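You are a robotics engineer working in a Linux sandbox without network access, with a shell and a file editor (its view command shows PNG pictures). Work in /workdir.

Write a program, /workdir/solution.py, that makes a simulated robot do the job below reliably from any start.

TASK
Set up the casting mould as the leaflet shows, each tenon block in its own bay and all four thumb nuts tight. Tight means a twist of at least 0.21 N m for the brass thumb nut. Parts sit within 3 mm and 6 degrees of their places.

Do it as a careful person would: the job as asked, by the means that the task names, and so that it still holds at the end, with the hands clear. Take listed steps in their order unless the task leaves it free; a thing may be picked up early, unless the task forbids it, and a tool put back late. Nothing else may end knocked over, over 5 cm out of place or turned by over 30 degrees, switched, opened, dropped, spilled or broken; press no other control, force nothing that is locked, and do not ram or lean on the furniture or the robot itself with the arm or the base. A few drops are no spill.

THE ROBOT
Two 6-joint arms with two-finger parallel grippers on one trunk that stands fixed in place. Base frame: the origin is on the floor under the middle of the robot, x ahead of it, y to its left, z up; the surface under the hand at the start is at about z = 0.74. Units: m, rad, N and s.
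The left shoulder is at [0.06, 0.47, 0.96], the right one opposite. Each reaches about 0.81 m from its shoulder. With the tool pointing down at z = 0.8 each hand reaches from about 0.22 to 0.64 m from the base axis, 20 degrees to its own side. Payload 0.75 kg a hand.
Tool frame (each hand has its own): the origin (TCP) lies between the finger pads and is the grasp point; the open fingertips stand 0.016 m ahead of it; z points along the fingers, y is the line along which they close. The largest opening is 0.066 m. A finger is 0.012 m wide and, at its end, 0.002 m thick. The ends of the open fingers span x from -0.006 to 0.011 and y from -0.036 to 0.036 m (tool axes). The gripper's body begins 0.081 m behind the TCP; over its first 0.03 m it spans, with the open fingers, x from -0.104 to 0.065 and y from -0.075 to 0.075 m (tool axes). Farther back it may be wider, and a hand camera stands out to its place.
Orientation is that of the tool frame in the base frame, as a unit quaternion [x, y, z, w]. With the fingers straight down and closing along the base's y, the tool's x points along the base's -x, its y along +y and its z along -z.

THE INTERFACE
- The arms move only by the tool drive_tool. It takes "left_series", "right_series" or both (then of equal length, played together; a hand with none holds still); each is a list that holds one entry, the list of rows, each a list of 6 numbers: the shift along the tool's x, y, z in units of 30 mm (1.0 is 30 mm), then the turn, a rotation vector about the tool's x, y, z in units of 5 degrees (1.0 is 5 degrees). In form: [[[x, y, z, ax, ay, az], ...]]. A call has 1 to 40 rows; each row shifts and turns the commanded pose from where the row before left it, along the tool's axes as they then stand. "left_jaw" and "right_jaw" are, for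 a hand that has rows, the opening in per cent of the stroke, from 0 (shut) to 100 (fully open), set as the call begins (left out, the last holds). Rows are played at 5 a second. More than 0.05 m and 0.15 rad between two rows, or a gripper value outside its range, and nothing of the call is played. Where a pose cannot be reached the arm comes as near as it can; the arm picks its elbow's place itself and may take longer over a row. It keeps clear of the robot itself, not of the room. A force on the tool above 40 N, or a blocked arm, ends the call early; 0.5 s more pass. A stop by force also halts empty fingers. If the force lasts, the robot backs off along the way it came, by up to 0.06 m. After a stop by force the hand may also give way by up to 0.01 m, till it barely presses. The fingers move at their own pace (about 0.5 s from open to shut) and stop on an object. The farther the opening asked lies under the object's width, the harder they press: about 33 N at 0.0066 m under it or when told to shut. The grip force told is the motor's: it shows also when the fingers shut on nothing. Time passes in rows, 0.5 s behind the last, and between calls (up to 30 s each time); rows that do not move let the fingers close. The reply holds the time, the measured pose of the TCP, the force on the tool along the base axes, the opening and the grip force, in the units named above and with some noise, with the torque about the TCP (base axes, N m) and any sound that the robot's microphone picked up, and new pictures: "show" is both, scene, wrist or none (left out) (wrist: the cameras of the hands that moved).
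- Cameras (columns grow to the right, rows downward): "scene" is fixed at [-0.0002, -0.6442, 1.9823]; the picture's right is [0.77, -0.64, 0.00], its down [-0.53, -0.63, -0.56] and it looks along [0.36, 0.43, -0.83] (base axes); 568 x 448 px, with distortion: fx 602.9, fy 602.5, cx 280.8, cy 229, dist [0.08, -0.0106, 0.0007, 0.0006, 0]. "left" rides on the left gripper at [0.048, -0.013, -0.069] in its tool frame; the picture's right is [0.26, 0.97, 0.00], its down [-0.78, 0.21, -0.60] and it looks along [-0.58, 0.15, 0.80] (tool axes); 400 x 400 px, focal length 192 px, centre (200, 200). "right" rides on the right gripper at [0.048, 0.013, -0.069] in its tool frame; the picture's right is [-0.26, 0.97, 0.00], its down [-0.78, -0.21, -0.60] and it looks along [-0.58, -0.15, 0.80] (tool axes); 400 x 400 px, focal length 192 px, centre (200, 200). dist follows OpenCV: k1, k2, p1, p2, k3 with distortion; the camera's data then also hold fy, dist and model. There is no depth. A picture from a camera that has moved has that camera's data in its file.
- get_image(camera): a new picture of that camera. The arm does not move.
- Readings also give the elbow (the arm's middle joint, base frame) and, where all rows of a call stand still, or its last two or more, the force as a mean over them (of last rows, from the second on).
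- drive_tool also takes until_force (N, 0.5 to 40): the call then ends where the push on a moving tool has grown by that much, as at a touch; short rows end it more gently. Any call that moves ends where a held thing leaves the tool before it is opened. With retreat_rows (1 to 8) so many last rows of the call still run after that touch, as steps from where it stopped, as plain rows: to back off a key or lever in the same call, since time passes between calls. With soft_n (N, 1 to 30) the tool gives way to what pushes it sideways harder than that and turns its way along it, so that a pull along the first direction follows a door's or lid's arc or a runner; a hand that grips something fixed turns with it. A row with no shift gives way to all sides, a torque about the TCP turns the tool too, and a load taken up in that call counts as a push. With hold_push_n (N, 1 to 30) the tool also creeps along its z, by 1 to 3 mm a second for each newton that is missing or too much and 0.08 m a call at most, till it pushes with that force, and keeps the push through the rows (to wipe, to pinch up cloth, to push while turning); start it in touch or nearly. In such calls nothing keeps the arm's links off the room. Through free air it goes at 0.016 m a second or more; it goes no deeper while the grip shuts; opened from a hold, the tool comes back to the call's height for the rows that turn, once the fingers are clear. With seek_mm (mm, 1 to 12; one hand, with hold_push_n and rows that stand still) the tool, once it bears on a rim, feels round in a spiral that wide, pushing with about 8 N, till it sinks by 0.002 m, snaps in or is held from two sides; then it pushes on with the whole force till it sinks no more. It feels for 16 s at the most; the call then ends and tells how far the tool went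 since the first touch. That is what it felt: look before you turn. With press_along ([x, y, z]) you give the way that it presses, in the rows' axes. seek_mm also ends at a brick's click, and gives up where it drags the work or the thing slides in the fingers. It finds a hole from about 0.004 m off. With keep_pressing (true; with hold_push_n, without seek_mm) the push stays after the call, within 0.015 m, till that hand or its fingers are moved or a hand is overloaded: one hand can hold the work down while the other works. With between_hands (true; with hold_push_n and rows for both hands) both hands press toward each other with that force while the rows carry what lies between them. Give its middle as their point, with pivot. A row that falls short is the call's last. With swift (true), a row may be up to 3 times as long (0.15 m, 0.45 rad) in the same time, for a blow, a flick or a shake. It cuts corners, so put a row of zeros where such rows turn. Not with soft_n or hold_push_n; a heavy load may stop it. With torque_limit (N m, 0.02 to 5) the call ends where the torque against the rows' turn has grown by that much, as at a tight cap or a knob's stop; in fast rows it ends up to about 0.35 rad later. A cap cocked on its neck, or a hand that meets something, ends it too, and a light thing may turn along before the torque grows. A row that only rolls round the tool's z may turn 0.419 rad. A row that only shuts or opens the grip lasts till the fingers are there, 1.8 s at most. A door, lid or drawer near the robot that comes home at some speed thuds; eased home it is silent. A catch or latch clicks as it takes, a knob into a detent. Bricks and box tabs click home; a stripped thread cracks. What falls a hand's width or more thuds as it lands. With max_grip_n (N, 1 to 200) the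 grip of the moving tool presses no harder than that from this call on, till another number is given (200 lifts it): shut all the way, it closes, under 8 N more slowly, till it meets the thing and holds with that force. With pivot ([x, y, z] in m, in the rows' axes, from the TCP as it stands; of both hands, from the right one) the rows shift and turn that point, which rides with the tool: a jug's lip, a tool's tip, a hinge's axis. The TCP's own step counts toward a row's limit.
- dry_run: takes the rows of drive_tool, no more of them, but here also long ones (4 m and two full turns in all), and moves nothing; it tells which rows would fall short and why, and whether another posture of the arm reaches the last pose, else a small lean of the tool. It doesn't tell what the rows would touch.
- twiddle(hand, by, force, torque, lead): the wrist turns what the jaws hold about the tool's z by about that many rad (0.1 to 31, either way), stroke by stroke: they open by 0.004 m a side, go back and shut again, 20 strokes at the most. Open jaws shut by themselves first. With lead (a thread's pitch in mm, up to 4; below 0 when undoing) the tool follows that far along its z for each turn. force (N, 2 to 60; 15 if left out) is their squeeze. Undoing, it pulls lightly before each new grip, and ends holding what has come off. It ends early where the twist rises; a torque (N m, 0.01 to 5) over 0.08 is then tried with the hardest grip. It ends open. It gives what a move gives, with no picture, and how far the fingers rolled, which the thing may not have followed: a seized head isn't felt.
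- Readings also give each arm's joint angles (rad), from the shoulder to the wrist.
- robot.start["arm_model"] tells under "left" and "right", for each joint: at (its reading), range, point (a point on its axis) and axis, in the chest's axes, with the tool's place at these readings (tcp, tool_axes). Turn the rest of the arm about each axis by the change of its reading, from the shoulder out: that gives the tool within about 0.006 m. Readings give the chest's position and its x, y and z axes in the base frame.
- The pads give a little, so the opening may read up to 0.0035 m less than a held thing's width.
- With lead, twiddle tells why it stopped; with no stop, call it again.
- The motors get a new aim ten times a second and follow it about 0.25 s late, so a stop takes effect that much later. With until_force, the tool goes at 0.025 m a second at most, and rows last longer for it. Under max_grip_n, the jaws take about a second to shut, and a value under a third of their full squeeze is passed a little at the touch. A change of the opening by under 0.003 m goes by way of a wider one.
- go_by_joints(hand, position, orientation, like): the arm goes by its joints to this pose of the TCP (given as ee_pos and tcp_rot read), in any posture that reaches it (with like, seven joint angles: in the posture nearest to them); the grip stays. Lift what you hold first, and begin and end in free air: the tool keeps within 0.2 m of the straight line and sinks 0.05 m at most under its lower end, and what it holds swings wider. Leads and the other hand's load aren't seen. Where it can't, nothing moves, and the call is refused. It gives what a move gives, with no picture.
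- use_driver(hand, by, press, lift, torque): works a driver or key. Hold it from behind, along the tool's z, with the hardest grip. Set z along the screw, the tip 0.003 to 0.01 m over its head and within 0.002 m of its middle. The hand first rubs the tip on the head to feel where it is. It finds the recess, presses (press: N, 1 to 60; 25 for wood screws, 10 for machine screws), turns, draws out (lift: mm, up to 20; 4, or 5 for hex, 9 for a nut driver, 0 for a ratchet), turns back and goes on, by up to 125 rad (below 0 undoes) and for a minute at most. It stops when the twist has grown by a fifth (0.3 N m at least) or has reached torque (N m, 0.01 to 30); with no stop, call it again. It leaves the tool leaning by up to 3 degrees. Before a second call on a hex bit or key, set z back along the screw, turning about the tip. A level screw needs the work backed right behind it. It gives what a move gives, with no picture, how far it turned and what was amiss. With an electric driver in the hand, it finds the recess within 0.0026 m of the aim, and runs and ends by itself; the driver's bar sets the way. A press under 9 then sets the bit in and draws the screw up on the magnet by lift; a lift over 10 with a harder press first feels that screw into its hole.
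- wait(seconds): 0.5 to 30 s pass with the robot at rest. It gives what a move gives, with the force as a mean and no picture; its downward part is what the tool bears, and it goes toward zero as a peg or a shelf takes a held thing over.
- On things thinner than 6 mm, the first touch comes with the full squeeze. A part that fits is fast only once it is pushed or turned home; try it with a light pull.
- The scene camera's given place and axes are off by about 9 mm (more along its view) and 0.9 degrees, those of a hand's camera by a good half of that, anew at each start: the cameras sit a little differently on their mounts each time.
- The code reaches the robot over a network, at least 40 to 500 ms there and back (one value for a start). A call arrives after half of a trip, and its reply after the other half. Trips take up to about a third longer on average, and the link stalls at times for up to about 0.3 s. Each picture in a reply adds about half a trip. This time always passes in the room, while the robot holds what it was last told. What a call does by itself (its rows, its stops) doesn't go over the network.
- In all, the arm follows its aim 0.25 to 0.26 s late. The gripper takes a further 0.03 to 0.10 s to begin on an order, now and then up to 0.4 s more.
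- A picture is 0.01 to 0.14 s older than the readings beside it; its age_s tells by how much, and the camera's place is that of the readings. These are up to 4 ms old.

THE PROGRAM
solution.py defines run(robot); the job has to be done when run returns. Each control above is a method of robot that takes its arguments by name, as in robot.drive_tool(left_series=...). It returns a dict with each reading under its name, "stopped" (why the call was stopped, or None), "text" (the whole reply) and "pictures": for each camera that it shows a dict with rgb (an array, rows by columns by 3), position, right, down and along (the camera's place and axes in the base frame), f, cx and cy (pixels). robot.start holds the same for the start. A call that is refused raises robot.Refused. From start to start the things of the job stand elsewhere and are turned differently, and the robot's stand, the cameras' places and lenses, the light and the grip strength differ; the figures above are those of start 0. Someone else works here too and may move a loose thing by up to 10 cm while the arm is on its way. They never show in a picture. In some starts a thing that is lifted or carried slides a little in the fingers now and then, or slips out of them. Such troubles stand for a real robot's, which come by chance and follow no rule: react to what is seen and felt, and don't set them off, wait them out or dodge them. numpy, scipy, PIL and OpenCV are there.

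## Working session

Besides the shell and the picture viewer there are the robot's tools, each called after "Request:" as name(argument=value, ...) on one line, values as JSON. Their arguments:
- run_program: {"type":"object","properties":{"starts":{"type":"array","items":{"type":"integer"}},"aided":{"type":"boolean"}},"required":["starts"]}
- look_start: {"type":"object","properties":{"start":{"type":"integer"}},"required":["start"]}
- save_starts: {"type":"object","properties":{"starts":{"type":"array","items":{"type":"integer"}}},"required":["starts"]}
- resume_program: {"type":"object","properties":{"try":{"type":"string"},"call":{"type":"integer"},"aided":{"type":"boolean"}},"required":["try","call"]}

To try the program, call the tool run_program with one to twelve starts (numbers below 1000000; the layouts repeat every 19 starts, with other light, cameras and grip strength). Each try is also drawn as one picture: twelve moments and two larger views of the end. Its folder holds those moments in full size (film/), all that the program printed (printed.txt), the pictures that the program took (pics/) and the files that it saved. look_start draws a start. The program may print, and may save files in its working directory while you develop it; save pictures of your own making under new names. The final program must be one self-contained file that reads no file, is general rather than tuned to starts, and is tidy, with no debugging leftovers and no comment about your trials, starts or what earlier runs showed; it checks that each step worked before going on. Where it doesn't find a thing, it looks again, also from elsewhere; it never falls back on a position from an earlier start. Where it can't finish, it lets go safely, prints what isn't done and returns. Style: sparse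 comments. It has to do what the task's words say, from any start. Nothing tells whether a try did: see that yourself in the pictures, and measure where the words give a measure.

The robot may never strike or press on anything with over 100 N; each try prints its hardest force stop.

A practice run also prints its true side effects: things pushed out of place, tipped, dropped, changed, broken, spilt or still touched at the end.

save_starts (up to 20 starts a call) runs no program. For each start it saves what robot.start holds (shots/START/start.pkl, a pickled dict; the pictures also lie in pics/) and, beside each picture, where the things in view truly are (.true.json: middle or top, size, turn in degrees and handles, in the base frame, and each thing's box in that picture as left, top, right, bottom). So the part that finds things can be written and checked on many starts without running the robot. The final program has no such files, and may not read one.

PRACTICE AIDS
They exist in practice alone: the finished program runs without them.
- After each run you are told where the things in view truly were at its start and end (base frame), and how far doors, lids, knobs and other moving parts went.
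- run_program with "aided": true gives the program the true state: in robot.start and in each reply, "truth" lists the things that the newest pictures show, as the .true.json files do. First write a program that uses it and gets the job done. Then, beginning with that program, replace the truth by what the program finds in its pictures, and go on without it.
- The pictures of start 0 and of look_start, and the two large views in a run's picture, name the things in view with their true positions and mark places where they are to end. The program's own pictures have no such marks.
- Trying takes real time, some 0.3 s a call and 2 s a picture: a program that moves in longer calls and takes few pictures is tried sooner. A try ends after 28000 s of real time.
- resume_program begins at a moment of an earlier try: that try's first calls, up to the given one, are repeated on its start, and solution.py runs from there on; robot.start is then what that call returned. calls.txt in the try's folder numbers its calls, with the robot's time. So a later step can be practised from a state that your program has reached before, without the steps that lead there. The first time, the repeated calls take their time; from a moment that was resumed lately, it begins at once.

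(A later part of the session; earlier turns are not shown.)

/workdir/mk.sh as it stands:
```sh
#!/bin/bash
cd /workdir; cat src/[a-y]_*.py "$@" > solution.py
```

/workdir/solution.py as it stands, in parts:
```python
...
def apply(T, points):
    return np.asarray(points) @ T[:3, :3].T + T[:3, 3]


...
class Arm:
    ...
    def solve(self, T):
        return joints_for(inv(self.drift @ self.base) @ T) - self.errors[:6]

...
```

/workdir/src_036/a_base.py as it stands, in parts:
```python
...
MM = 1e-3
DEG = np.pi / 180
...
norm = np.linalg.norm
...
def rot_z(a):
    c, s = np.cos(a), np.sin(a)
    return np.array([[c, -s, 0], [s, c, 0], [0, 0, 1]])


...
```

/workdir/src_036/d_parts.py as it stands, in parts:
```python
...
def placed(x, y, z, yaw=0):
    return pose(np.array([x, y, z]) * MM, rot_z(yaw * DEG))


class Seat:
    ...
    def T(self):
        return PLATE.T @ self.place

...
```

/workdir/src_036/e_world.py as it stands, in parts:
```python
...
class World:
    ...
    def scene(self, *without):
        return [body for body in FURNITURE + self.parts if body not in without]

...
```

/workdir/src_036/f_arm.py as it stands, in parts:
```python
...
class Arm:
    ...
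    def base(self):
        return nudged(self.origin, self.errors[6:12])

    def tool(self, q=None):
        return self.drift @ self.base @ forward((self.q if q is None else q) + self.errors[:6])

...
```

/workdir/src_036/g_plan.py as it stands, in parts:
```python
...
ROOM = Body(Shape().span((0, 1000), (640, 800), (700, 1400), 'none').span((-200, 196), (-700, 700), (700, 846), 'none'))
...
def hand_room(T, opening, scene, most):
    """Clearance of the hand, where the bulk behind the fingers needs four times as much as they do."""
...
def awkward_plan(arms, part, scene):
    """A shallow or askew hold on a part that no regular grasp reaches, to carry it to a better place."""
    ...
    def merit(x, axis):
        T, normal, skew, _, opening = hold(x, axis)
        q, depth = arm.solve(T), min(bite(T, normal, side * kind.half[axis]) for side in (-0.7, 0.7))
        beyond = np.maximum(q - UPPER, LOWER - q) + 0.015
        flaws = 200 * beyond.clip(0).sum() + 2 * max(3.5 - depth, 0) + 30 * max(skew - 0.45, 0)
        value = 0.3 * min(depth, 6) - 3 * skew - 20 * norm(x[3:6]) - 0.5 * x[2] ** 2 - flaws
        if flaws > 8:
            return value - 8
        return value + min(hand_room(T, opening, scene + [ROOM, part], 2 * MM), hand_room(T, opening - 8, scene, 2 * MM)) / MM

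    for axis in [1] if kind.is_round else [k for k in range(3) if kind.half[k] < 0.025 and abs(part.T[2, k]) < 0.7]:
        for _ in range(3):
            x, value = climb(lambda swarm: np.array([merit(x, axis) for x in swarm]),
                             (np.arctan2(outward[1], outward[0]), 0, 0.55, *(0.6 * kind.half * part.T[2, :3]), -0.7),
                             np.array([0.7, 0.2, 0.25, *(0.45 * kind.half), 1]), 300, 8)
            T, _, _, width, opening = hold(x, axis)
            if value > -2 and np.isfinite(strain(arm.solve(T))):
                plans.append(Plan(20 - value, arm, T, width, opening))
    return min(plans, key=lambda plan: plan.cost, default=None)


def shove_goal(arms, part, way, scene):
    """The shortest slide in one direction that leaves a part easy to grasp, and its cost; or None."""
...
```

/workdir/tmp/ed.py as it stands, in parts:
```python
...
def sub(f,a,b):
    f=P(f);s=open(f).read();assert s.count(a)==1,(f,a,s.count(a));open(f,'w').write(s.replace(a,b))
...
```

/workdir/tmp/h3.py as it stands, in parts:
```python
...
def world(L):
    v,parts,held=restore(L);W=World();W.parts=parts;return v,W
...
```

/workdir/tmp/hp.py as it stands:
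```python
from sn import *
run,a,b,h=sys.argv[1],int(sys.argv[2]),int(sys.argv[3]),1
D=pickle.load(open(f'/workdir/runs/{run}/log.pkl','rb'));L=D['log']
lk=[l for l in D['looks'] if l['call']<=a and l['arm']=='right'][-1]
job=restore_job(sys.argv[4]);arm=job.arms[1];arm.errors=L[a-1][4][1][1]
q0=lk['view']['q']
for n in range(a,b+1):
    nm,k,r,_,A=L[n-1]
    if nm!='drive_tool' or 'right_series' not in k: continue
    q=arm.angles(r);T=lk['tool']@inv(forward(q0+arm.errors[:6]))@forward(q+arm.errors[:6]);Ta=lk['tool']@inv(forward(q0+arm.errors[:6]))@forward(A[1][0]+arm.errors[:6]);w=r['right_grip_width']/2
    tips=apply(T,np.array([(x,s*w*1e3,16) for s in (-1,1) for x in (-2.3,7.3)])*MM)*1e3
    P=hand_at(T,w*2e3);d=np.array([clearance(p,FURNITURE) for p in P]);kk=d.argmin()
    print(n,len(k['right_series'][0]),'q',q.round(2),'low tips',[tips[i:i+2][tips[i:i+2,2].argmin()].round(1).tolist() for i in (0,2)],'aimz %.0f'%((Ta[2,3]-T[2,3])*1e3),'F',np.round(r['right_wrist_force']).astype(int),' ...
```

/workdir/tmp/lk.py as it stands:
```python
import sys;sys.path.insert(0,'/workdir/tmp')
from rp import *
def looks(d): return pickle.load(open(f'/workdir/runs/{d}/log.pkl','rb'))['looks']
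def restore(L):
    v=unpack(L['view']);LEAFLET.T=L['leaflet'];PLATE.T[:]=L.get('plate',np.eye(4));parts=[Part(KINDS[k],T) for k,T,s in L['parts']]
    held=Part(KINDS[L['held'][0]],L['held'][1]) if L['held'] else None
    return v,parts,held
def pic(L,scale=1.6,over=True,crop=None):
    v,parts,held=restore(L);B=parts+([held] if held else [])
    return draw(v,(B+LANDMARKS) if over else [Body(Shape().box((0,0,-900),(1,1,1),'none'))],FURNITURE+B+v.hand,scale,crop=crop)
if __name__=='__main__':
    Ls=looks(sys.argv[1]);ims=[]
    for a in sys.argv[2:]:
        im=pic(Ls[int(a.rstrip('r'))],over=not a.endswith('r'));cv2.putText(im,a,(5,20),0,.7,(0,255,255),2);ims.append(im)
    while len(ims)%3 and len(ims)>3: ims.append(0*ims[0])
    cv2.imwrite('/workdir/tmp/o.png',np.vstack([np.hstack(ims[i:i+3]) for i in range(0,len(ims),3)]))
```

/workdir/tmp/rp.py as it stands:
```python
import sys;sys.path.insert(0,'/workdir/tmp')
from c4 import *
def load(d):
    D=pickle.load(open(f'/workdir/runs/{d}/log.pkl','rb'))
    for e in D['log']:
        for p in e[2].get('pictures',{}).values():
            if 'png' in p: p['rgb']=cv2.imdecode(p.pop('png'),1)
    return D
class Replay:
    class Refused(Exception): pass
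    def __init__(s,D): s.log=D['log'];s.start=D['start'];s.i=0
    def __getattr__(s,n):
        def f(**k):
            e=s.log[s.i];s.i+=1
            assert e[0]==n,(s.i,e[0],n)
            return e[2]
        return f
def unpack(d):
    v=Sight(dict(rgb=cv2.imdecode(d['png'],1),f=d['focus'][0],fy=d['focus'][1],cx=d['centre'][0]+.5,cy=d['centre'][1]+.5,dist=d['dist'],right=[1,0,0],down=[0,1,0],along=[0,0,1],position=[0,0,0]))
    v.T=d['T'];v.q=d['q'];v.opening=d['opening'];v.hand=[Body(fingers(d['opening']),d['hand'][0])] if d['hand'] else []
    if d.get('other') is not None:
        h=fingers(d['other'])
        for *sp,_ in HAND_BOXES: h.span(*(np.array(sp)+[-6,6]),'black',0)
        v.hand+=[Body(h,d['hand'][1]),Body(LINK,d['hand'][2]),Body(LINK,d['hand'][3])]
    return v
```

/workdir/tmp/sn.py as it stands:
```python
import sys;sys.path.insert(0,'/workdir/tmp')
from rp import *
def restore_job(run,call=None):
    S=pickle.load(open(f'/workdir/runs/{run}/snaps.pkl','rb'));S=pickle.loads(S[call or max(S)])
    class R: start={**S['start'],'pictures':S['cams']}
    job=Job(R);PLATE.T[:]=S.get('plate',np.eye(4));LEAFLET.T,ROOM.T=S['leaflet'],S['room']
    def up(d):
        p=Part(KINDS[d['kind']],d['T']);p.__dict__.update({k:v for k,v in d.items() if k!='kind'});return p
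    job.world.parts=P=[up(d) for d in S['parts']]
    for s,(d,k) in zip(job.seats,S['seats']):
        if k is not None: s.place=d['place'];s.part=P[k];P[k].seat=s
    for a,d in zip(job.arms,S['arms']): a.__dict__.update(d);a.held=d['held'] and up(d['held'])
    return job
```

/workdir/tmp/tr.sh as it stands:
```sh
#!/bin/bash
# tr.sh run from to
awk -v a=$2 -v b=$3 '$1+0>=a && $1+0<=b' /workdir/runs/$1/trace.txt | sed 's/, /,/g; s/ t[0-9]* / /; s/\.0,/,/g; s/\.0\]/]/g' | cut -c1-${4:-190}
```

```bash
cd /workdir && grep -n "TROUBLE\|plan\|confirm" runs/036_start72/trace.txt | tail -95 | head -28 | cut -c1-230; cat tmp/lk3.py; cat src/d_parts.py
```

```text
236:356 t579  confirm True fit0.48 [-0.0, 0.5, 0.0][-0.0, -0.0, -0.1]
244:376 t616 plan clamp bar [-184.0, 41.0, -6.0] tilt0 left c0.4 lean10 [0.0, 0.0, 2.0] direct
246:379 t626  confirm True fit0.77 [1.2, -0.6, 0.0][-0.0, -0.0, -0.0]
264:410 t668 plan washer [-86.0, -271.0, 5.0] tilt0 left c1.9 lean40 [-0.0, -0.0, 3.0] direct
266:413 t678  confirm True fit0.65 [0.1, 0.1, -0.3][0.0, -0.0, -0.0]
284:440 t712 plan washer [-49.0, -312.0, 5.0] tilt0 right c2.8 lean0 [0.0, -0.0, 2.0] stop
286:443 t724  confirm True fit0.61 [-0.4, -0.1, -0.1][0.0, -0.0, -0.0]
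294:459 t747 plan washer [-183.0, -198.0, -8.0] tilt0 left c0.7 lean30 [-0.0, 0.0, 3.0] direct
296:463 t756  confirm True fit0.66 [0.2, -1.5, -0.1][0.0, -0.0, 0.0]
314:493 t797 plan washer [89.0, -375.0, 5.0] tilt0 right c2.6 lean40 [-0.0, 0.0, 3.0] direct
316:495 t805  confirm True fit0.68 [0.1, -0.0, -0.2][0.0, 0.0, -0.0]
334:525 t847 plan washer [132.0, -307.0, 4.0] tilt0 right c0.6 lean25 [-0.0, 0.0, 3.0] direct
336:527 t851  confirm True fit0.68 [-0.4, -0.2, -0.1][-0.0, 0.0, 0.0]
354:556 t887 plan thumb nut [-184.0, -112.0, -4.0] tilt0 left c0.3 lean20 [-0.0, -0.0, 2.0] direct
356:560 t896  confirm True fit0.54 [-0.6, -0.3, 0.3][0.1, -0.0, -0.0]
416:641 t1119 plan thumb nut [-136.0, 141.0, -1.0] tilt25 left c0.7 lean15 [-0.0, 0.0, 2.0] direct
418:644 t1124  confirm True fit0.59 [-0.3, -0.5, -0.8][-0.8, 0.0, -0.4]
481:735 t1375 plan thumb nut [-179.0, -303.0, -4.0] tilt0 left c1.4 lean40 [0.0, -0.0, 2.0] direct
483:738 t1381  confirm True fit0.62 [-0.6, -0.2, -0.1][0.1, 0.0, -0.0]
533:800 t1592 plan thumb nut [184.0, -277.0, -4.0] tilt0 right c20.5 lean41 [-1.0, 3.0, 2.0] stop
535:802 t1604  confirm True fit0.57 [-0.0, 0.4, -0.2][0.0, 0.0, 0.0]
537:812 t1620 TROUBLE the fingers did not close on the thumb nut
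542:820 t1635 plan thumb nut [184.0, -277.0, -4.0] tilt0 right c20.4 lean48 [0.0, -1.0, -0.0] stop
544:822 t1647  confirm False fit0.57 [0.0, 0.0, 0.0][0.0, 0.0, 0.0]
549:827 t1654 plan thumb nut [182.0, -281.0, -7.0] tilt19 right c20.5 lean37 [5.0, -4.0, 6.0] stop
551:829 t1666  confirm True fit0.57 [-0.9, -0.4, 0.6][-4.7, 7.0, -0.2]
552:829 t1666 plan thumb nut [181.0, -281.0, -6.0] tilt11 right c20.5 lean39 [5.0, -4.0, 5.0] stop
554:831 t1677  confirm True fit0.62 [-1.4, -0.3, 1.7][-4.6, 9.4, 0.0]
from lk import *
ims=[]
for a in sys.argv[1:]:
    run,n=a.split(':');im=pic(looks(run)[int(n.rstrip('r'))],1.3,over=not n.endswith('r'));cv2.putText(im,a[-9:],(5,20),0,.7,(0,255,255),2);ims.append(im)
while len(ims)%3 and len(ims)>3: ims.append(0*ims[0])
cv2.imwrite('/workdir/tmp/o.png',np.vstack([np.hstack(ims[i:i+3]) for i in range(0,len(ims),3)]))
# ---------------------------------------------------------------- the mould and its parts
# The working frame has its origin on the tray under the middle of the base plate as it first lies, with its axes.

TABLE_Z, TRAY_HEIGHT = -12 * MM, 0.752
PLATE_TOP, RECESS_FLOOR, WALL_TOP, STUD_TOP = 22, 17, 64, 100
# Heights of a nut's middle where it rests on the start of the thread, and where it bears on its washer.
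NUT_START, NUT_DOWN = 100.3, 92.6
STUDS = [(x, y) for x in (96, -96) for y in (42, -42)]
SLOTS = (69, 23, -23, -69)
RACK_Y, BAY_RACK, END_RACK, BAR_RACK = 255, (-98, -53, -8, 37), (86, 133), (-149, -205)
LEAFLET_LEAN = rot_y(30 * DEG)


def furniture():
    plate = Shape().span((-112, 112), (-108, 108), (0, PLATE_TOP), 'plate')
    for y in (-83, 83):
        plate.recess((0, y), PLATE_TOP, (167.2, 17.2))
    for x in (-46, 0, 46):
        plate.recess((x, 47), PLATE_TOP, (34, 47))
    studs = [Shape().cylinder(xy, (PLATE_TOP, PLATE_TOP + 4), 15.5, 'steel', 0.4)
             .cylinder(xy, (PLATE_TOP, 76), 7.4, 'shank', 1, (0, 1))
             .cylinder(xy, (76, STUD_TOP - 0.5), 7.4, 'steel', 1, (0, 1)) for xy in STUDS]
    tray = Shape().span((-125, 165.3), (-380, 380), (-12, 0), 'tray')
    tray.span((156.7, 165.3), (-380, 380), (0, 20.2), 'tray')
    clips, rails = Shape(), Shape()
    for x, thickness in [(x, 10) for x in BAY_RACK] + [(x, 16) for x in END_RACK]:
        for side, along in itertools.product((-1, 1), (-55, 55)):
            clips.box((x + side * (thickness / 2 + 3.5), RACK_Y + along, 5), (5, 16, 10), 'tray', 0)
    for x in (-45, 75):
        rails.span((x - 6, x + 6), (-222, -132), (0, 10), 'tray', 0)
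    leaflet = Shape().box(LEAFLET_LEAN @ [1, 0, 149], (2, 421, 298), 'paper', 1, LEAFLET_LEAN)
    leaflet.box(LEAFLET_LEAN @ [22, 0, 160], (40, 410, 240), 'paper', 0, LEAFLET_LEAN)
    leaflet.span((5, 190), (-210, 210), (-5, -1), 'paper', 0)
    table = Shape().span((-420, 400), (-740, 600), (-60, -12), 'table', 0)
    mould = np.eye(4)
    return [Body(shape) for shape in (table, tray, leaflet, clips, rails)] + [Body(shape, mould) for shape in [plate] + studs]


FURNITURE = furniture()
TABLE, TRAY, LEAFLET, CLIPS, RAILS, PLATE, *STUD_BODIES = FURNITURE
LEAFLET.T = pose((0.2, 0, -7 * MM))
LANDMARKS = [TRAY, PLATE] + STUD_BODIES


class Kind:
    """A sort of part. Its x is the long side and its z points up in the mould; sizes are in mm.

    `turns` leave it looking the same, `rests` are the other ways in which it can lie, and a round part has a
    `profile` of radius and height, from the top down."""

    def __init__(self, name, count, hue, size, shape, turns, rests, profile=None):
        self.name, self.count, self.hue, self.shape, self.is_round = name, count, hue, shape, profile is not None
        self.half = np.array(size) * MM / 2
        self.quarter = np.sort(self.half)[1:].prod()
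        self.turns, self.rests = [pose(R=R) for R in turns], [np.eye(3)] + rests
        if self.is_round:
            profile = np.array(profile) * MM
            self.skin, self.normals, self.areas = self.round_skin(profile)
            self.rim = np.array([(r * np.cos(a), r * np.sin(a), z) for a in np.arange(0, 360, 15) * DEG for r, z in profile])
        else:
            self.skin, self.normals, self.areas = self.box_skin()
            self.rim = self.half * np.vstack([np.linspace(CORNERS[i], CORNERS[j], 3 + 20 * (i ^ j == 4))
                                              for i, j in BOX_EDGES])

    def box_skin(self):
        counts = np.round(self.half / (3 * MM)).astype(int).clip(3, 14)
        ticks = [(np.arange(n) + 0.5) / n * 2 - 1 for n in counts]
        rows = []
        for axis, side in itertools.product(range(3), (-1, 1)):
            grid = list(itertools.product(*[[side] if k == axis else ticks[k] for k in range(3)]))
            area = 4 * self.half.prod() / self.half[axis] / len(grid)
            rows += [(self.half * g, side * np.eye(3)[axis], area) for g in grid]
        return [np.array(column) for column in zip(*rows)]

    @staticmethod
    def round_skin(profile):
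        line, rows = np.vstack([(0, profile[0, 1]), profile, (0, profile[-1, 1])]), []
        for start, step in zip(line, np.diff(line, axis=0)):
            for share, a in itertools.product((0.3, 0.8) if step[0] > 0 else (0.22, 0.72), np.arange(16) * np.pi / 8):
                (r, z), out, (dr, dz) = start + share * step, np.array([np.cos(a), np.sin(a), 0]), unit(step)
                rows.append((r * out + z * UP, dr * UP - dz * out, np.pi * r * norm(step) / 16))
        return [np.array(column) for column in zip(*rows)]

    def upright(self, T):
        """The equivalent pose whose z points most nearly up."""
        return max((T @ turn for turn in self.turns), key=lambda U: U[2, 2] + 1e-6 * np.trace(U[:3, :3].T @ T[:3, :3]))

    def nearest(self, T, to):
        """The equivalent pose that is turned least from another."""
        T = max((T @ turn for turn in self.turns), key=lambda U: (U[:3, :3] * to[:3, :3]).sum(0)[2 * self.is_round:].sum())
        if self.is_round:
            between = T[:3, :3].T @ to[:3, :3]
            T = T @ pose(R=rot_z(np.arctan2(between[1, 0] - between[0, 1], between[0, 0] + between[1, 1])))
        return T

    def depth(self, R):
        """How far the part reaches below its middle."""
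        return -(R[..., 2, :] @ self.rim.T).min(-1)


def kinds():
    flips, side = [np.eye(3), rot_x(np.pi), rot_y(np.pi), rot_z(np.pi)], rot_x(np.pi / 2)
    blocks = [Kind(f'{colour} tenon block', 1, colour, (45, 32, 32), Shape(3.4).box((0, 0, 0), (43.8, 30.8, 30.8), colour),
                   flips, [rot_y(np.pi / 2)]) for colour in ('red', 'green', 'blue')]
    end = Shape().span((-83, 83), (-8, 1.6), (-23, 23), 'yellow')
    cuts = [83] + [x + side * 5.5 for x in SLOTS for side in (1, -1)] + [-83]
    for ends in zip(cuts[::2], cuts[1::2]):
        end.span(ends, (1.6, 8), (-23, 23), 'yellow')
    bar = Shape().box((0, 0, 0), (220, 24, 12), 'alu').hole((96, 0), (-6, 6), 8.8).hole((-96, 0), (-6, 6), 8.8)
    washer = Shape().cylinder((0, 0), (-4.5, 4.5), 22, 'red').hole((0, 0), (-4.5, 4.5), 9)
    nut = Shape().cylinder((0, 0), (-2, 8), 30, 'brass').cylinder((0, 0), (-8, -2), 15, 'brass').hole((0, 0), (-8, 8), 8.5)
    return blocks + [
        Kind('end wall', 2, 'gold', (166, 16, 46), end, flips[::2], [side, side.T]),
        Kind('bay wall', 4, 'pale', (161, 10, 42), Shape().box((0, 0, 0), (161, 10, 42), 'white'), flips, [side]),
        Kind('clamp bar', 2, 'pale', (220, 24, 12), bar, flips, [side]),
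        Kind('washer', 4, 'red', (22, 22, 9), washer, flips[:2], [side], [(11, 4.5), (11, -4.5)]),
        Kind('thumb nut', 4, 'gold', (30, 30, 16), nut, flips[:1], [side, flips[1], rot_x(39 * DEG)],
             [(15, 8), (15, -2), (7.5, -8)])]


KINDS = kinds()
*BLOCKS, END_WALL, BAY_WALL, BAR, WASHER, NUT = KINDS


class Part(Body):
    def __init__(self, kind, T):
        super().__init__(kind.shape, T)
        self.kind, self.views, self.fit, self.racked, self.seat, self.misses = kind, [], 0.0, False, None, 0


def placed(x, y, z, yaw=0):
    return pose(np.array([x, y, z]) * MM, rot_z(yaw * DEG))


class Seat:
    """A part's place in the mould. `entry` is how far above it the part first meets its hole, slot or stud."""

    def __init__(self, kind, place, entry):
        self.kind, self.home, self.entry, self.part = kind, place, entry * MM, None
        self.clear()

    def clear(self):
        """`stage` counts what was done to a nut: run down, and tightened."""
        if self.part:
            self.part.seat = None
        self.place, self.part, self.stage = self.home.copy(), None, 0

    @property
    def T(self):
        return PLATE.T @ self.place

    def __str__(self):
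        return '{} at ({:.0f}, {:.0f}) mm on the plate'.format(self.kind.name, *self.home[:2, 3] / MM)


def leaflet_steps():
    sunk = PLATE_TOP - RECESS_FLOOR
    return [
        [Seat(kind, placed(x, 47, RECESS_FLOOR + 16, 90), sunk) for kind, x in zip(BLOCKS[::-1], (46, 0, -46))],
        [Seat(END_WALL, placed(0, y, RECESS_FLOOR + 23, yaw), sunk) for y, yaw in ((-83, 0), (83, 180))],
        [Seat(BAY_WALL, placed(x, 0, PLATE_TOP + 21, 90), RECESS_FLOOR + 46 - PLATE_TOP) for x in SLOTS],
        [Seat(BAR, placed(0, y, WALL_TOP + 6), STUD_TOP - WALL_TOP) for y in (42, -42)],
        [Seat(WASHER, placed(x, y, WALL_TOP + 16.5), STUD_TOP - WALL_TOP - 12) for x, y in STUDS],
        [Seat(NUT, placed(x, y, NUT_START), STUD_TOP + 8 - NUT_START) for x, y in STUDS]]


RACKED = ([(BAY_WALL, placed(x, RACK_Y, 21, 90)) for x in BAY_RACK]
          + [(END_WALL, placed(x, RACK_Y, 23, 90)) for x in END_RACK]
          + [(BAR, placed(15, y, 16)) for y in BAR_RACK])


# The hand behind its fingers: rail, camera, camera housing and wrist, each with its spans in x, y, z and a pitch (mm).
HAND_BOXES = (((-20, 25), (-76, 76), (-111, -81), 11), ((25, 66), (-24, 24), (-91, -69), 7),
              ((-106, -20), (-30, 30), (-150, -94), 17), ((-55, 36), (-36, 36), (-240, -111), 24))
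HAND_BULK = Shape()
for *spans, _ in HAND_BOXES:
    HAND_BULK.span(*spans, 'black', 0)
LINK = Shape().span((-50, 50), (-50, 50), (-40, 340), 'black', 0)


def finger_sections(opening):
    """Cross-sections of the finger on the +y side, from its tip back: z, half width, inner y, outer y (mm)."""
    return np.array([(16, 4.8, 0, 2), (-26, 16, 2, 21), (-48, 28, 4, 26), (-81, 22, 6, 26)]) + [0, 0, opening / 2, opening / 2]


def hand_points(opening):
    """Points all over the hand, in the tool frame, for an opening in mm."""
    sections, points = finger_sections(opening), []
    for z in np.r_[16:-10:-2.5, -10:-82:-6]:
        half, inner, outer = (np.interp(-z, -sections[:, 0], column) for column in sections.T[1:])
        across = np.linspace(-half - np.interp(-z, (-8, 6), (0, 3.5)), half, 5)
        ring = [(x, y) for x in across for y in (inner, outer)] + [(x, (inner + outer) / 2) for x in across[::4]]
        points += [(2.5 + x, side * y, z) for x, y in ring for side in (-1, 1)]
    for x, y, z, pitch in HAND_BOXES:
        ticks = [np.linspace(*ends, int((ends[1] - ends[0]) / pitch) + 2) for ends in (x, y, z)]
        points += [p for p in itertools.product(*ticks) if p[0] in x or p[1] in y or p[2] in z]
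    return np.array(points) * MM


def fingers(opening):
    """The fingers as they hide things from the hand's camera."""
    shape, sections = Shape(), finger_sections(opening)
    for side, k in itertools.product((-1, 1), range(3)):
        shape.hull([(2.5 + x, side * y, z) for z, half, inner, outer in sections[k:k + 2]
                    for x in (-half, half) for y in (inner - 0.3, outer)], 'black')
    return shape


def hand_shape(opening):
    """The whole hand, with some room to spare round its bulk."""
    shape = fingers(opening)
    for *spans, _ in HAND_BOXES:
        shape.span(*(np.array(spans) + [-6, 6]), 'black', 0)
    return shape
```

```bash
cd /workdir && export OPENBLAS_NUM_THREADS=1; tmp/tr.sh 036_start72 800 814 260; cd tmp; python hp.py 036_start72 803 812 036_start72 2>&1 | tail -12; cat lk.py | head -40
```

```text
800 SNAP thumb nut at (-96,-42) mm on the plate
800 plan thumb nut [184,-277,-4] tilt0 right c20.5 lean41 [-1,3,2] stop
802  look#213 cam [0.35] dr [1.6] pl [0.4,1.7,0.7]
802  confirm True fit0.57 [-0,0.4,-0.2][0,0,0]
807  land [2.4,2.5,1.4,0.9]
812 TROUBLE the fingers did not close on the thumb nut
812 recover
803 1 q [ 0.56  1.1   0.76 -0.53  0.74  0.86] low tips [[186.3, -295.2, 34.0], [186.2, -256.3, 34.5]] aimz 12 F [-4 -3  3] clr 23.2 [ 10. -26.   6.] [ 178. -302.   40.]
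804 6 q [ 0.56  1.15  0.75 -0.56  0.72  0.9 ] low tips [[185.8, -298.5, 6.8], [186.0, -259.6, 7.2]] aimz 39 F [-14  -8   5] clr 1.1 [ 14. -33.  -9.] [ 164. -312.   21.]
805 6 q [ 0.56  1.14  0.76 -0.57  0.71  0.9 ] low tips [[185.4, -294.3, 10.0], [185.1, -255.4, 10.3]] aimz 10 F [-3 -2  5] clr 2.9 [ 13. -32.  -7.] [ 166. -307.   23.]
806 6 q [ 0.56  1.15  0.76 -0.56  0.71  0.9 ] low tips [[184.8, -297.6, 5.2], [184.7, -258.7, 5.3]] aimz 15 F [-17 -12   6] clr -0.3 [ 14. -33.  -9.] [ 164. -311.   20.]
807 6 q [ 0.56  1.15  0.76 -0.56  0.72  0.9 ] low tips [[184.6, -297.5, 5.7], [184.6, -258.6, 5.9]] aimz 13 F [-18 -12   6] clr 0.1 [ 13. -32.  -7.] [ 165. -310.   19.]
808 5 q [ 0.56  1.18  0.73 -0.58  0.69  0.9 ] low tips [[190.9, -295.0, 2.4], [190.4, -256.2, 2.6]] aimz 18 F [-14  -9  11] clr 0.2 [ 16. -36. -16.] [ 163. -312.   20.]
809 2 q [ 0.56  1.18  0.73 -0.59  0.69  0.9 ] low tips [[191.8, -294.7, 0.9], [191.2, -255.9, 1.0]] aimz 2 F [-8 -6 11] clr -1.3 [ 16. -21. -16.] [ 164. -297.   19.]
810 3 q [ 0.56  1.19  0.72 -0.6   0.68  0.91] low tips [[194.1, -295.2, -0.6], [193.4, -256.4, -0.5]] aimz -1 F [-5 -4 14] clr -0.2 [ 16.  36. -16.] [ 165. -240.   17.]
811 3 q [ 0.54  1.19  0.72 -0.59  0.67  0.93] low tips [[199.6, -283.8, -0.3], [199.6, -283.8, -0.3]] aimz -7 F [-5 -5 11] clr 0.8 [ 17. -19. -22.] [ 166. -303.   20.]
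812 2 q [ 0.55  1.2   0.72 -0.6   0.67  0.91] low tips [[198.4, -301.6, -3.3], [198.0, -262.6, -3.0]] aimz -4 F [-2 -3 10] clr -0.9 [ 17.  39. -22.] [ 164. -244.   18.]
import sys;sys.path.insert(0,'/workdir/tmp')
from rp import *
def looks(d): return pickle.load(open(f'/workdir/runs/{d}/log.pkl','rb'))['looks']
def restore(L):
    v=unpack(L['view']);LEAFLET.T=L['leaflet'];PLATE.T[:]=L.get('plate',np.eye(4));parts=[Part(KINDS[k],T) for k,T,s in L['parts']]
    held=Part(KINDS[L['held'][0]],L['held'][1]) if L['held'] else None
    return v,parts,held
def pic(L,scale=1.6,over=True,crop=None):
    v,parts,held=restore(L);B=parts+([held] if held else [])
    return draw(v,(B+LANDMARKS) if over else [Body(Shape().box((0,0,-900),(1,1,1),'none'))],FURNITURE+B+v.hand,scale,crop=crop)
if __name__=='__main__':
    Ls=looks(sys.argv[1]);ims=[]
    for a in sys.argv[2:]:
        im=pic(Ls[int(a.rstrip('r'))],over=not a.endswith('r'));cv2.putText(im,a,(5,20),0,.7,(0,255,255),2);ims.append(im)
    while len(ims)%3 and len(ims)>3: ims.append(0*ims[0])
    cv2.imwrite('/workdir/tmp/o.png',np.vstack([np.hstack(ims[i:i+3]) for i in range(0,len(ims),3)]))
```

```bash
cd /workdir && cat tmp/shv.py; cat tmp/sn.py; sed -n 75,155p src/b_shapes.py; grep -n "plan thumb nut" runs/036_start61/trace.txt | cut -c1-150; grep -n "def climb" -A16 src/*.py
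```

```text
from sn import *
import time
for r,call,name,xy in [('030_start40',367,'clamp bar',(67,-399)),('030_start40',449,'clamp bar',(78,-391)),('030_start35',355,'clamp bar',(-142,-127)),('030_start34',751,'thumb nut',(184,-277)),('030_start42',1039,'thumb nut',(188,-285)),('030_start40',29,'blue',(207,-295)),('030_start36',29,'blue',(195,-299)),('030_start43',193,'end wall',(178,64)),('030_start38',155,'end wall',(196,324))][int(sys.argv[1])::2]:
    job=restore_job(r,call);p=min((p for p in job.world.parts if p.kind.name.startswith(name)),key=lambda p:norm(p.T[:2,3]*1e3-xy));t=time.time()
    pl=shove_plan(job.arms,p,job.world.scene(p))
    print(r,name,np.rint(p.T[:3,3]*1e3),'yaw%.0f'%(yaw_of(p.T)/DEG),'%.0fs'%(time.time()-t),pl and (pl.arm.name,np.rint(pl.shove*1e3),pl.opening,'lean%.0f'%np.degrees(np.arccos(-pl.tool[2,2])),((apply(pl.tool,TIPS)-pl.opening/2e3*unit(pl.shove)-p.T[:3,3])*1e3).round(1).tolist()),flush=True)
import sys;sys.path.insert(0,'/workdir/tmp')
from rp import *
def restore_job(run,call=None):
    S=pickle.load(open(f'/workdir/runs/{run}/snaps.pkl','rb'));S=pickle.loads(S[call or max(S)])
    class R: start={**S['start'],'pictures':S['cams']}
    job=Job(R);PLATE.T[:]=S.get('plate',np.eye(4));LEAFLET.T,ROOM.T=S['leaflet'],S['room']
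    def up(d):
        p=Part(KINDS[d['kind']],d['T']);p.__dict__.update({k:v for k,v in d.items() if k!='kind'});return p
    job.world.parts=P=[up(d) for d in S['parts']]
    for s,(d,k) in zip(job.seats,S['seats']):
        if k is not None: s.place=d['place'];s.part=P[k];P[k].seat=s
    for a,d in zip(job.arms,S['arms']): a.__dict__.update(d);a.held=d['held'] and up(d['held'])
    return job
    depth, material = np.full(count, np.inf), np.zeros(count, int)
    normal, owner = np.zeros((count, 3)), np.full(count, -1)

    def slab(o, d, half):
        middle, width = -o[:, None] / d, half[:, None] / np.abs(d)
        return middle - width, (middle + width).min(0)

    def keep(near, far, normals, stuff, axes):
        hit = np.flatnonzero((near <= far) & (near > 1e-4) & (near < depth[some]))
        if len(hit):
            ray = some[hit]
            depth[ray], material[ray], owner[ray], normal[ray] = near[hit], stuff, index, normals(hit) @ axes.T

    with np.errstate(all='ignore'):
        for index, body in enumerate(bodies):
            R, shape = body.T[:3, :3], body.shape
            o, d = (origin - body.T[:3, 3]) @ R, R.T @ rays.T + 1e-12
            enter, far = slab(o - (shape.low + shape.high) / 2, d, (shape.high - shape.low) / 2 + 1e-5)
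            some = np.flatnonzero((enter.max(0) <= far) & (far > 0))
            if not len(some):
                continue
            d = d[:, some]
            for centre, axes, half, stuff in shape.boxes:
                way = axes.T @ d
                enter, far = slab((o - centre) @ axes, way, half)
                keep(enter.max(0), far, lambda h: -np.sign(way[:, h].T) * np.eye(3)[enter[:, h].argmax(0)],
                     stuff, R @ axes)
            for centre, radius, half, stuff, _ in shape.cylinders:
                e = o - centre
                a, b = d[0] ** 2 + d[1] ** 2, e[0] * d[0] + e[1] * d[1]
                root = np.sqrt(b * b - a * (e[0] ** 2 + e[1] ** 2 - radius ** 2))
                side, cap = (-b - root) / a, -e[2] / d[2] - half / np.abs(d[2])
                far = np.minimum((-b + root) / a, -e[2] / d[2] + half / np.abs(d[2]))
                keep(np.maximum(side, cap), far,
                     lambda h: np.where((side[h] > cap[h])[:, None],
                                        (e + d[:, h].T * side[h, None]) * [1, 1, 0] / radius,
                                        -np.sign(d[2, h])[:, None] * UP), stuff, R)
            for planes, stuff in shape.hulls:
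                rate = planes[:, :3] @ d
                t = -(planes[:, :3] @ o + planes[:, 3])[:, None] / rate
                enter = np.where(rate < 0, t, -np.inf)
                keep(enter.max(0), np.where(rate > 0, t, np.inf).min(0),
                     lambda h: planes[enter[:, h].argmax(0), :3], stuff, R)
    return depth, material, normal, owner


def outside(excess):
    """Signed distance from a solid, given how far a point lies beyond its half sizes."""
    return norm(excess.clip(0), axis=-1) + excess.max(-1).clip(max=0)


def clearance(points, bodies, most=0.03):
    """Least signed distance between the points and the bodies, up to `most`."""
    points = points.reshape(-1, 3)
    if not len(points) or not bodies:
        return most
    low, high, T = points.min(0), points.max(0), np.array([body.T for body in bodies])
    middles = np.einsum('ni,nij->nj', (low + high) / 2 - T[:, :3, 3], T[:, :3, :3])
    reaches = (high - low) / 2 @ np.abs(T[:, :3, :3]) + max(most, 0)
    near = (middles + reaches > [body.shape.low for body in bodies]) & (middles - reaches < [body.shape.high for body in bodies])
    for body in itertools.compress(bodies, near.all(1)):
        shape = body.shape
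        local = (points - body.T[:3, 3]) @ body.T[:3, :3]
        local = local[((local > shape.low - max(most, 0)) & (local < shape.high + max(most, 0))).all(1)]
        if len(local):
            for centre, axes, half, _ in shape.boxes:
                most = min(most, outside(np.abs((local - centre) @ axes) - half).min())
            for centre, radius, half, _, _ in shape.cylinders:
                e = local - centre
                most = min(most, outside(np.column_stack([np.hypot(e[:, 0], e[:, 1]) - radius,
                                                          np.abs(e[:, 2]) - half])).min())
            for planes, _ in shape.hulls:
                most = min(most, (local @ planes[:, :3].T + planes[:, 3]).max(1).min())
    return most


def level_under(point, bodies):
    """Height of the first surface below a point."""
    return point[2] - cast(bodies, point, -UP[None])[0][0]


353:552 t873 plan thumb nut [-179.0, 55.0, -4.0] tilt0 left c1.2 lean40 [0.0, -0.0, 2.0] direct
428:666 t1147 plan thumb nut [76.0, -336.0, 8.0] tilt0 right c2.1 lean50 [0.0, 0.0, 2.0] direct
511:799 t1473 plan thumb nut [-163.0, 201.0, -4.0] tilt0 left c0.2 lean5 [-0.0, 0.0, 2.0] direct
560:863 t1682 plan thumb nut [188.0, -284.0, -4.0] tilt0 right c19.4 lean42 [-5.0, 4.0, 9.0] stop
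570:885 t1729 plan thumb nut [-184.0, 39.0, -4.0] tilt0 right c0.2 lean15 [-0.0, 0.0, 2.0] direct
src/e_world.py:52:def climb(merit, mean, sigma, count=250, rounds=6):
src/e_world.py-53-    """Maximise by sampling ever more closely about the best samples. Gives the best one and its merit."""
src/e_world.py-54-    best = np.array([mean], float)
src/e_world.py-55-    for k in range(rounds):
src/e_world.py-56-        parents = best[RANDOM.integers(len(best), size=count)]
src/e_world.py-57-        swarm = np.vstack([best, parents + RANDOM.standard_normal(parents.shape) * sigma * 0.55 ** k])
src/e_world.py-58-        merits = merit(swarm)
src/e_world.py-59-        best = swarm[np.argsort(-merits)[:12]]
src/e_world.py-60-    return best[0], merits.max()
src/e_world.py-61-
src/e_world.py-62-
src/e_world.py-63-def poses_of(positions, R):
src/e_world.py-64-    T = np.tile(np.eye(4), (len(positions), 1, 1))
src/e_world.py-65-    T[:, :3, 3], T[:, :3, :3] = positions, R
src/e_world.py-66-    return T
src/e_world.py-67-
src/e_world.py-68-
```

```bash
cd /workdir/tmp && export OPENBLAS_NUM_THREADS=1 && cat > pk3.py <<'E'
from sn import *
import time
job=restore_job('036_start72',800)
p=min((p for p in job.world.parts if p.kind is NUT),key=lambda p:norm(p.T[:2,3]*1e3-(184,-277)))
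print(job.arms[1].base[:3,3]*1e3,job.arms[1].errors[:6].round(3),[(q.kind.name,np.rint(q.T[:3,3]*1e3)) for q in job.world.parts if not q.seat], LEAFLET.T[:3,3])
print(job.robot.start['arm_model']['right'] if 'arm_model' in job.robot.start else job.robot.start.keys())
for xy in ((184,-277),(180.4,-258)):
    p.T=placed(*xy,-4)
    sc=job.world.scene(p)
    for h in range(-105,106,15):
        g=shove_goal(job.arms,p,rot_z(h*DEG)[:,0],sc)
        print(xy,h,g and (np.rint(g[0]*1e3),round(float(g[1]),2)))
for x in (188,192,196,200,210,220):
  for y in (-277,-255):
    p.T=placed(x,y,-4);pl=awkward_plan(job.arms,p,job.world.scene(p));print(x,y,pl and (round(pl.cost,1),round(np.degrees(np.arccos(-pl.tool[2,2]))),round(hand_room(pl.tool,pl.opening,job.world.scene(),3*MM)*1e3,1)))
E
time python pk3.py
```

```text
[-441.422 -591.401  208.921] [ 0.005 -0.009 -0.001 -0.023 -0.025  0.025] [('thumb nut', array([ 184., -277.,   -4.]))] [ 0.201 -0.015 -0.006]
{'at': [0.91001, 0.30264, 0.0, 1.20655, 0.0007, 1.65003, 0.90635], 'range': [[-3.05433, 3.05433], [-1.81514, 1.22173], [0.0, 0.0], [0.03491, 3.10669], [-3.05433, 3.05433], [-1.8326, 2.19911], [-3.05433, 3.05433]], 'point': [[0.06, -0.47, -0.0481], [0.06, -0.47, 0.0], [0.06, -0.47, 0.0], [0.1498, -0.3545, 0.2686], [0.2723, -0.1969, 0.2809], [0.3335, -0.1181, 0.2871], [0.3323, -0.1196, 0.1823]], 'axis': [[0.0, 0.0, 1.0], [-0.7895, 0.6138, 0.0], [0.0, 0.0, 0.0], [-0.7895, 0.6138, 0.0], [0.6126, 0.788, 0.0615], [-0.7895, 0.6137, 0.0007], [-0.0115, -0.0136, -0.9998]], 'slides': [False, False, False, False, False, False, False], 'tcp': [0.3313, -0.1208, 0.0873], 'tool_axes': [[-0.9999, -0.0027, 0.0107], [-0.0029, 0.9999, -0.0135], [-0.0107, -0.0136, -0.9999]]}
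(184, -277) -105 None
(184, -277) -90 (array([   0., -150.,    0.]), 3.18)
(184, -277) -75 (array([ 23., -87.,   0.]), 2.53)
(184, -277) -60 (array([ 45., -78.,   0.]), 3.62)
(184, -277) -45 None
(184, -277) -30 None
(184, -277) -15 None
(184, -277) 0 None
(184, -277) 15 None
(184, -277) 30 None
(184, -277) 45 None
(184, -277) 60 None
(184, -277) 75 None
(184, -277) 90 None
(184, -277) 105 None
(180.4, -258) -105 None
(180.4, -258) -90 None
(180.4, -258) -75 (array([ 23., -87.,   0.]), 2.96)
(180.4, -258) -60 (array([  60., -104.,    0.]), 4.03)
(180.4, -258) -45 None
(180.4, -258) -30 None
(180.4, -258) -15 None
(180.4, -258) 0 None
(180.4, -258) 15 None
(180.4, -258) 30 None
(180.4, -258) 45 None
(180.4, -258) 60 None
(180.4, -258) 75 None
(180.4, -258) 90 None
(180.4, -258) 105 None
188 -277 (np.float64(18.3), 36, np.float64(1.3))
188 -255 (np.float64(20.8), 48, np.float64(-1.8))
192 -277 (np.float64(18.0), 37, np.float64(1.4))
192 -255 (np.float64(20.6), 40, np.float64(-0.7))
196 -277 (np.float64(17.8), 39, np.float64(1.5))
196 -255 (np.float64(19.6), 42, np.float64(0.3))
200 -277 (np.float64(17.4), 40, np.float64(1.8))
200 -255 (np.float64(19.3), 45, np.float64(0.4))
210 -277 (np.float64(17.2), 41, np.float64(2.0))
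210 -255 (np.float64(18.9), 45, np.float64(0.9))
220 -277 (np.float64(17.7), 44, np.float64(1.8))
220 -255 (np.float64(19.3), 50, np.float64(0.6))
real	1m12.793s
user	1m12.623s
sys	0m0.036s
```

```bash
cd /workdir/tmp && export OPENBLAS_NUM_THREADS=1 && cat > pk4.py <<'E'
from sn import *
import time,sys
import solution as S
job=restore_job('036_start72',800)
p=min((p for p in job.world.parts if p.kind is NUT),key=lambda p:norm(p.T[:2,3]*1e3-(184,-277)))
g=awkward_plan.__globals__;oc=g['climb']
def show(pl):
    if not pl: return None
    T=pl.tool;tips=apply(T,np.array([(x,s*pl.opening/2,16) for s in (-1,1) for x in (-2.3,7.3)])*MM)-p.T[:3,3]
    return (round(float(pl.cost),1),'lean',round(np.degrees(np.arccos(-T[2,2]))),'head',round(np.degrees(np.arctan2(T[1,2],T[0,2]))),'y',T[:3,1].round(2).tolist(),'room',round(hand_room(T,pl.opening,job.world.scene(),3*MM)*1e3,1),round(pl.opening),pl.arm.solve(T).round(2).tolist(),np.rint(tips*1e3).astype(int).tolist())
xy=[(184,-277),(180.4,-282)][int(sys.argv[1])]
for n,r in ((300,8),(300,8),(1200,10)):
    p.T=placed(*xy,-4)
    g['climb']=lambda m,a,b,*_:oc(m,a,b,n,r)
    t=time.time();print(xy,n,r,show(awkward_plan(job.arms,p,job.world.scene(p))),'%.0fs'%(time.time()-t),flush=True)
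E
python pk4.py 0 & python pk4.py 1; wait
```

```text
(180.4, -282) 300 8 (20.6, 'lean', 45, 'head', 0, 'y', [-0.0, 1.0, 0.0], 'room', np.float64(-2.0), 39, [0.57, 1.15, 0.87, -0.76, 0.6, 1.1], [[8, -20, -2], [1, -20, -9], [8, 20, -2], [1, 20, -9]]) 6s
(184, -277) 300 8 (20.3, 'lean', 43, 'head', 0, 'y', [-0.0, 1.0, -0.01], 'room', np.float64(-1.7), 39, [0.57, 1.18, 0.77, -0.66, 0.67, 0.99], [[9, -20, 5], [2, -20, -1], [9, 20, 5], [2, 20, -1]]) 6s
(180.4, -282) 300 8 (20.6, 'lean', 45, 'head', 0, 'y', [0.0, 1.0, 0.0], 'room', np.float64(-1.9), 39, [0.57, 1.15, 0.88, -0.79, 0.59, 1.13], [[8, -20, -2], [2, -20, -9], [8, 20, -2], [2, 20, -9]]) 5s
(184, -277) 300 8 (20.3, 'lean', 43, 'head', 0, 'y', [0.0, 1.0, 0.01], 'room', np.float64(-1.7), 39, [0.57, 1.18, 0.78, -0.65, 0.66, 0.99], [[9, -20, 4], [2, -20, -3], [9, 20, 4], [2, 20, -2]]) 6s
(180.4, -282) 1200 10 (20.4, 'lean', 41, 'head', 0, 'y', [-0.0, 1.0, 0.0], 'room', np.float64(-1.7), 39, [0.55, 1.18, 0.77, -0.6, 0.67, 0.94], [[13, -20, 2], [6, -20, -4], [13, 20, 2], [6, 20, -4]]) 31s
(184, -277) 1200 10 (19.3, 'lean', 36, 'head', 10, 'y', [-0.09, 0.99, 0.07], 'room', np.float64(0.3), 42, [0.51, 1.19, 0.66, -0.29, 0.72, 0.61], [[15, -19, 7], [7, -20, 1], [11, 22, 10], [4, 22, 4]]) 31s
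```

```bash
cd /workdir && cat tmp/awk.py; grep -h "plan .* c\(1[0-9]\|2[0-9]\)\.[0-9]" runs/036_start*/trace.txt runs/035_start*/trace.txt | grep -v "thumb nut \[1[78]" | cut -c1-130; for r in runs/036_start*; do echo $r $(grep -c "plan .* c\(1[0-9]\|2[0-9]\)\.[0-9]" $r/trace.txt); done
```

```text
from sn import *
import time
for r,call,name,xy in [('030_start34',751,'thumb nut',(184,-277)),('030_start42',1039,'thumb nut',(188,-285)),('030_start40',29,'blue',(207,-295)),('030_start36',29,'blue',(195,-299)),('030_start43',193,'end wall',(178,64)),('030_start38',155,'end wall',(196,324))][int(sys.argv[1])::2]:
  job=restore_job(r,call);p=min((p for p in job.world.parts if p.kind.name.startswith(name)),key=lambda p:norm(p.T[:2,3]*1e3-xy));p.misses=0
  for k in range(3 if 'nut' in name else 1):
    t=time.time();pl=awkward_plan(job.arms,p,job.world.scene(p));T=pl and pl.tool
    print(r[-2:],name,'%.0fs'%(time.time()-t),pl and ('c%.1f'%pl.cost,'z',T[:3,2].round(2).tolist(),'y',T[:3,1].round(2).tolist(),'q',pl.arm.solve(T).round(2).tolist(),'room %.1f'%(hand_room(T,pl.opening,job.world.scene(p),3*MM)*1e3),[((min(apply(T,TIPS+[0,s*pl.width/2e3,0]),key=lambda v:v[2])-p.T[:3,3])*1e3).round(1).tolist() for s in(-1,1)]),flush=True)
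  pl=shove_plan(job.arms,p,job.world.scene(p));print('  shove',pl and (pl.shove.round(3).tolist(),pl.opening,pl.tool[:3,0].round(2).tolist()))
156 t296 plan end wall [196.0, 324.0, 11.0] tilt0 left c17.0 lean13 [1.0, 0.0, 7.0] stop
29 t42 plan blue tenon block [206.0, -295.0, 4.0] tilt0 right c17.5 lean43 [-0.0, -5.0, 12.0] stop
335 t578 plan clamp bar [67.0, -399.0, -6.0] tilt0 right c18.0 lean5 [-4.0, -19.0, 6.0] SHOVE[-1.0, -30.0, 0.0] o66
151 t310 plan end wall [208.0, 321.0, 11.0] tilt0 left c16.9 lean20 [-0.0, 0.0, 0.0] stop
195 t411 plan end wall [179.0, 65.0, 11.0] tilt0 left c17.8 lean42 [7.0, -0.0, 21.0] stop
212 t376 plan end wall [133.0, 255.0, 23.0] tilt0 left c16.9 lean21 [1.0, -0.0, 0.0] stop
214 t390 plan end wall [136.0, 254.0, 23.0] tilt0 left c17.0 lean25 [0.0, -0.0, 1.0] stop
987 t2026 plan thumb nut [220.0, -353.0, -4.0] tilt180 right c16.6 lean38 [2.0, -2.0, -6.0] stop
229 t451 plan end wall [136.0, 255.0, 23.0] tilt0 left c17.0 lean21 [1.0, 0.0, 5.0] stop
192 t334 plan end wall [150.0, 265.0, 17.0] tilt81 left c16.2 lean10 [-0.0, -1.0, 0.0] stop
194 t348 plan end wall [146.0, 255.0, 18.0] tilt86 left c16.2 lean9 [0.0, -1.0, -0.0] stop
213 t403 plan end wall [146.0, 257.0, 11.0] tilt84 left c16.3 lean8 [-0.0, -2.0, 0.0] stop
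215 t418 plan end wall [147.0, 257.0, 1.0] tilt89 left c16.4 lean19 [0.0, -6.0, 0.0] stop
221 t443 plan end wall [140.0, 259.0, 25.0] tilt21 left c17.2 lean27 [-1.0, -0.0, 6.0] stop
443 t811 plan clamp bar [-142.0, -127.0, -6.0] tilt0 right c18.0 lean5 [-118.0, -6.0, 3.0] SHOVE[-16.0, 58.0, 0.0] o0
43 t72 plan blue tenon block [194.0, -301.0, 4.0] tilt0 right c17.8 lean44 [1.0, -0.0, 15.0] stop
45 t89 plan blue tenon block [188.0, -298.0, 4.0] tilt0 right c16.6 lean36 [-0.0, -0.0, 11.0] stop
198 t357 plan end wall [194.0, 306.0, 11.0] tilt0 left c18.0 lean38 [-11.0, -0.0, 19.0] stop
29 t51 plan clamp bar [-142.0, -127.0, -6.0] tilt0 left c18.0 lean15 [24.0, 19.0, 8.0] SHOVE[-30.0, -0.0, 0.0] o66
29 t43 plan clamp bar [67.0, -399.0, -6.0] tilt0 right c18.0 lean5 [-4.0, -19.0, 6.0] SHOVE[-1.0, -30.0, 0.0] o66
60 t115 plan blue tenon block [206.0, -295.0, 4.0] tilt0 right c16.0 lean55 [3.0, 0.0, 15.0] SHOVE[-9.0, -90.0, 0.0] o66
runs/036_start57 1
runs/036_start59 2
runs/036_start61 1
runs/036_start62 2
runs/036_start64 0
runs/036_start66 3
runs/036_start68 1
runs/036_start70 0
runs/036_start71 0
runs/036_start72 33
runs/036_start73 6
runs/036_start74 3
```

```bash
cd /workdir/tmp && export OPENBLAS_NUM_THREADS=1 && cat ed.py && python - <<'E'
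from ed import *
sub('g_plan',"""        return value + min(hand_room(T, opening, scene + [ROOM, part], 2 * MM), hand_room(T, opening - 8, scene, 2 * MM)) / MM
""","""        room = min(hand_room(T, opening, scene + [ROOM, part], 2 * MM), hand_room(T, opening - 8, scene, 2 * MM)) / MM
        return value + min(room, 4 * room)
""")
sub('g_plan',"np.array([0.7, 0.2, 0.25, *(0.45 * kind.half), 1]), 300, 8)","np.array([0.7, 0.2, 0.25, *(0.45 * kind.half), 1]), 600, 9)")
E
cd .. && ./mk.sh && cd tmp && cat > pk4.py <<'E'
from sn import *
import time,sys
job=restore_job('036_start72',800)
p=min((p for p in job.world.parts if p.kind is NUT),key=lambda p:norm(p.T[:2,3]*1e3-(184,-277)))
def show(pl):
    if not pl: return None
    T=pl.tool;tips=apply(T,np.array([(x,s*pl.opening/2,16) for s in (-1,1) for x in (-2.3,7.3)])*MM)-p.T[:3,3]
    return (round(float(pl.cost),1),'lean',round(np.degrees(np.arccos(-T[2,2]))),'head',round(np.degrees(np.arctan2(T[1,2],T[0,2]))),'y',T[:3,1].round(2).tolist(),'room',round(float(hand_room(T,pl.opening,job.world.scene(),3*MM))*1e3,1),round(pl.opening),pl.arm.solve(T).round(2).tolist(),np.rint(tips*1e3).astype(int).tolist())
xy=[(184,-277),(180.4,-282)][int(sys.argv[1])]
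for n in range(4):
    p.T=placed(*xy,-4)
    t=time.time();print(xy,show(awkward_plan(job.arms,p,job.world.scene(p))),'%.0fs'%(time.time()-t),flush=True)
E
python pk4.py 0 & python pk4.py 1; wait
```

```text
import os
def P(f): return f if os.path.exists(f) else '/workdir/src/%s.py'%f
def sub(f,a,b):
    f=P(f);s=open(f).read();assert s.count(a)==1,(f,a,s.count(a));open(f,'w').write(s.replace(a,b))
def cut(f,a,z,b):
    f=P(f);s=open(f).read();assert s.count(a)==1,(f,a,s.count(a));i=s.index(a);j=s.index(z,i+1) if z else len(s);open(f,'w').write(s[:i]+b+s[j:])
(180.4, -282) (21.7, 'lean', 32, 'head', 23, 'y', [-0.16, 0.98, 0.15], 'room', 0.1, 45, [0.46, 1.19, 0.64, -0.03, 0.77, 0.36], [[18, -20, 5], [10, -20, 0], [11, 24, 12], [3, 24, 7]]) 13s
(184, -277) (19.2, 'lean', 36, 'head', 11, 'y', [-0.09, 0.99, 0.08], 'room', 0.5, 42, [0.51, 1.19, 0.66, -0.27, 0.72, 0.6], [[15, -20, 7], [7, -20, 1], [11, 22, 10], [4, 22, 5]]) 13s
(180.4, -282) (21.4, 'lean', 33, 'head', 29, 'y', [-0.19, 0.96, 0.19], 'room', 0.1, 47, [0.44, 1.19, 0.64, 0.07, 0.76, 0.25], [[19, -19, 3], [10, -20, -2], [10, 25, 12], [1, 25, 7]]) 13s
(184, -277) (19.3, 'lean', 36, 'head', 11, 'y', [-0.09, 0.99, 0.07], 'room', 0.3, 42, [0.51, 1.19, 0.66, -0.28, 0.72, 0.6], [[15, -20, 7], [7, -20, 1], [11, 22, 10], [4, 22, 4]]) 13s
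(180.4, -282) (21.3, 'lean', 33, 'head', 29, 'y', [-0.19, 0.96, 0.19], 'room', 0.1, 47, [0.44, 1.19, 0.64, 0.07, 0.76, 0.25], [[19, -19, 3], [10, -20, -2], [9, 26, 12], [1, 25, 7]]) 13s
(184, -277) (19.2, 'lean', 36, 'head', 11, 'y', [-0.09, 0.99, 0.08], 'room', 0.4, 42, [0.51, 1.19, 0.66, -0.27, 0.72, 0.59], [[15, -20, 7], [7, -20, 1], [11, 22, 10], [4, 22, 5]]) 13s
(180.4, -282) (21.3, 'lean', 33, 'head', 30, 'y', [-0.19, 0.96, 0.2], 'room', 0.1, 47, [0.44, 1.19, 0.64, 0.08, 0.76, 0.24], [[19, -20, 3], [10, -20, -2], [9, 26, 12], [1, 25, 7]]) 13s
(184, -277) (19.6, 'lean', 34, 'head', 22, 'y', [-0.16, 0.98, 0.15], 'room', 0.2, 45, [0.47, 1.19, 0.65, -0.06, 0.72, 0.38], [[17, -20, 4], [9, -20, -1], [10, 24, 11], [2, 24, 6]]) 14s
```

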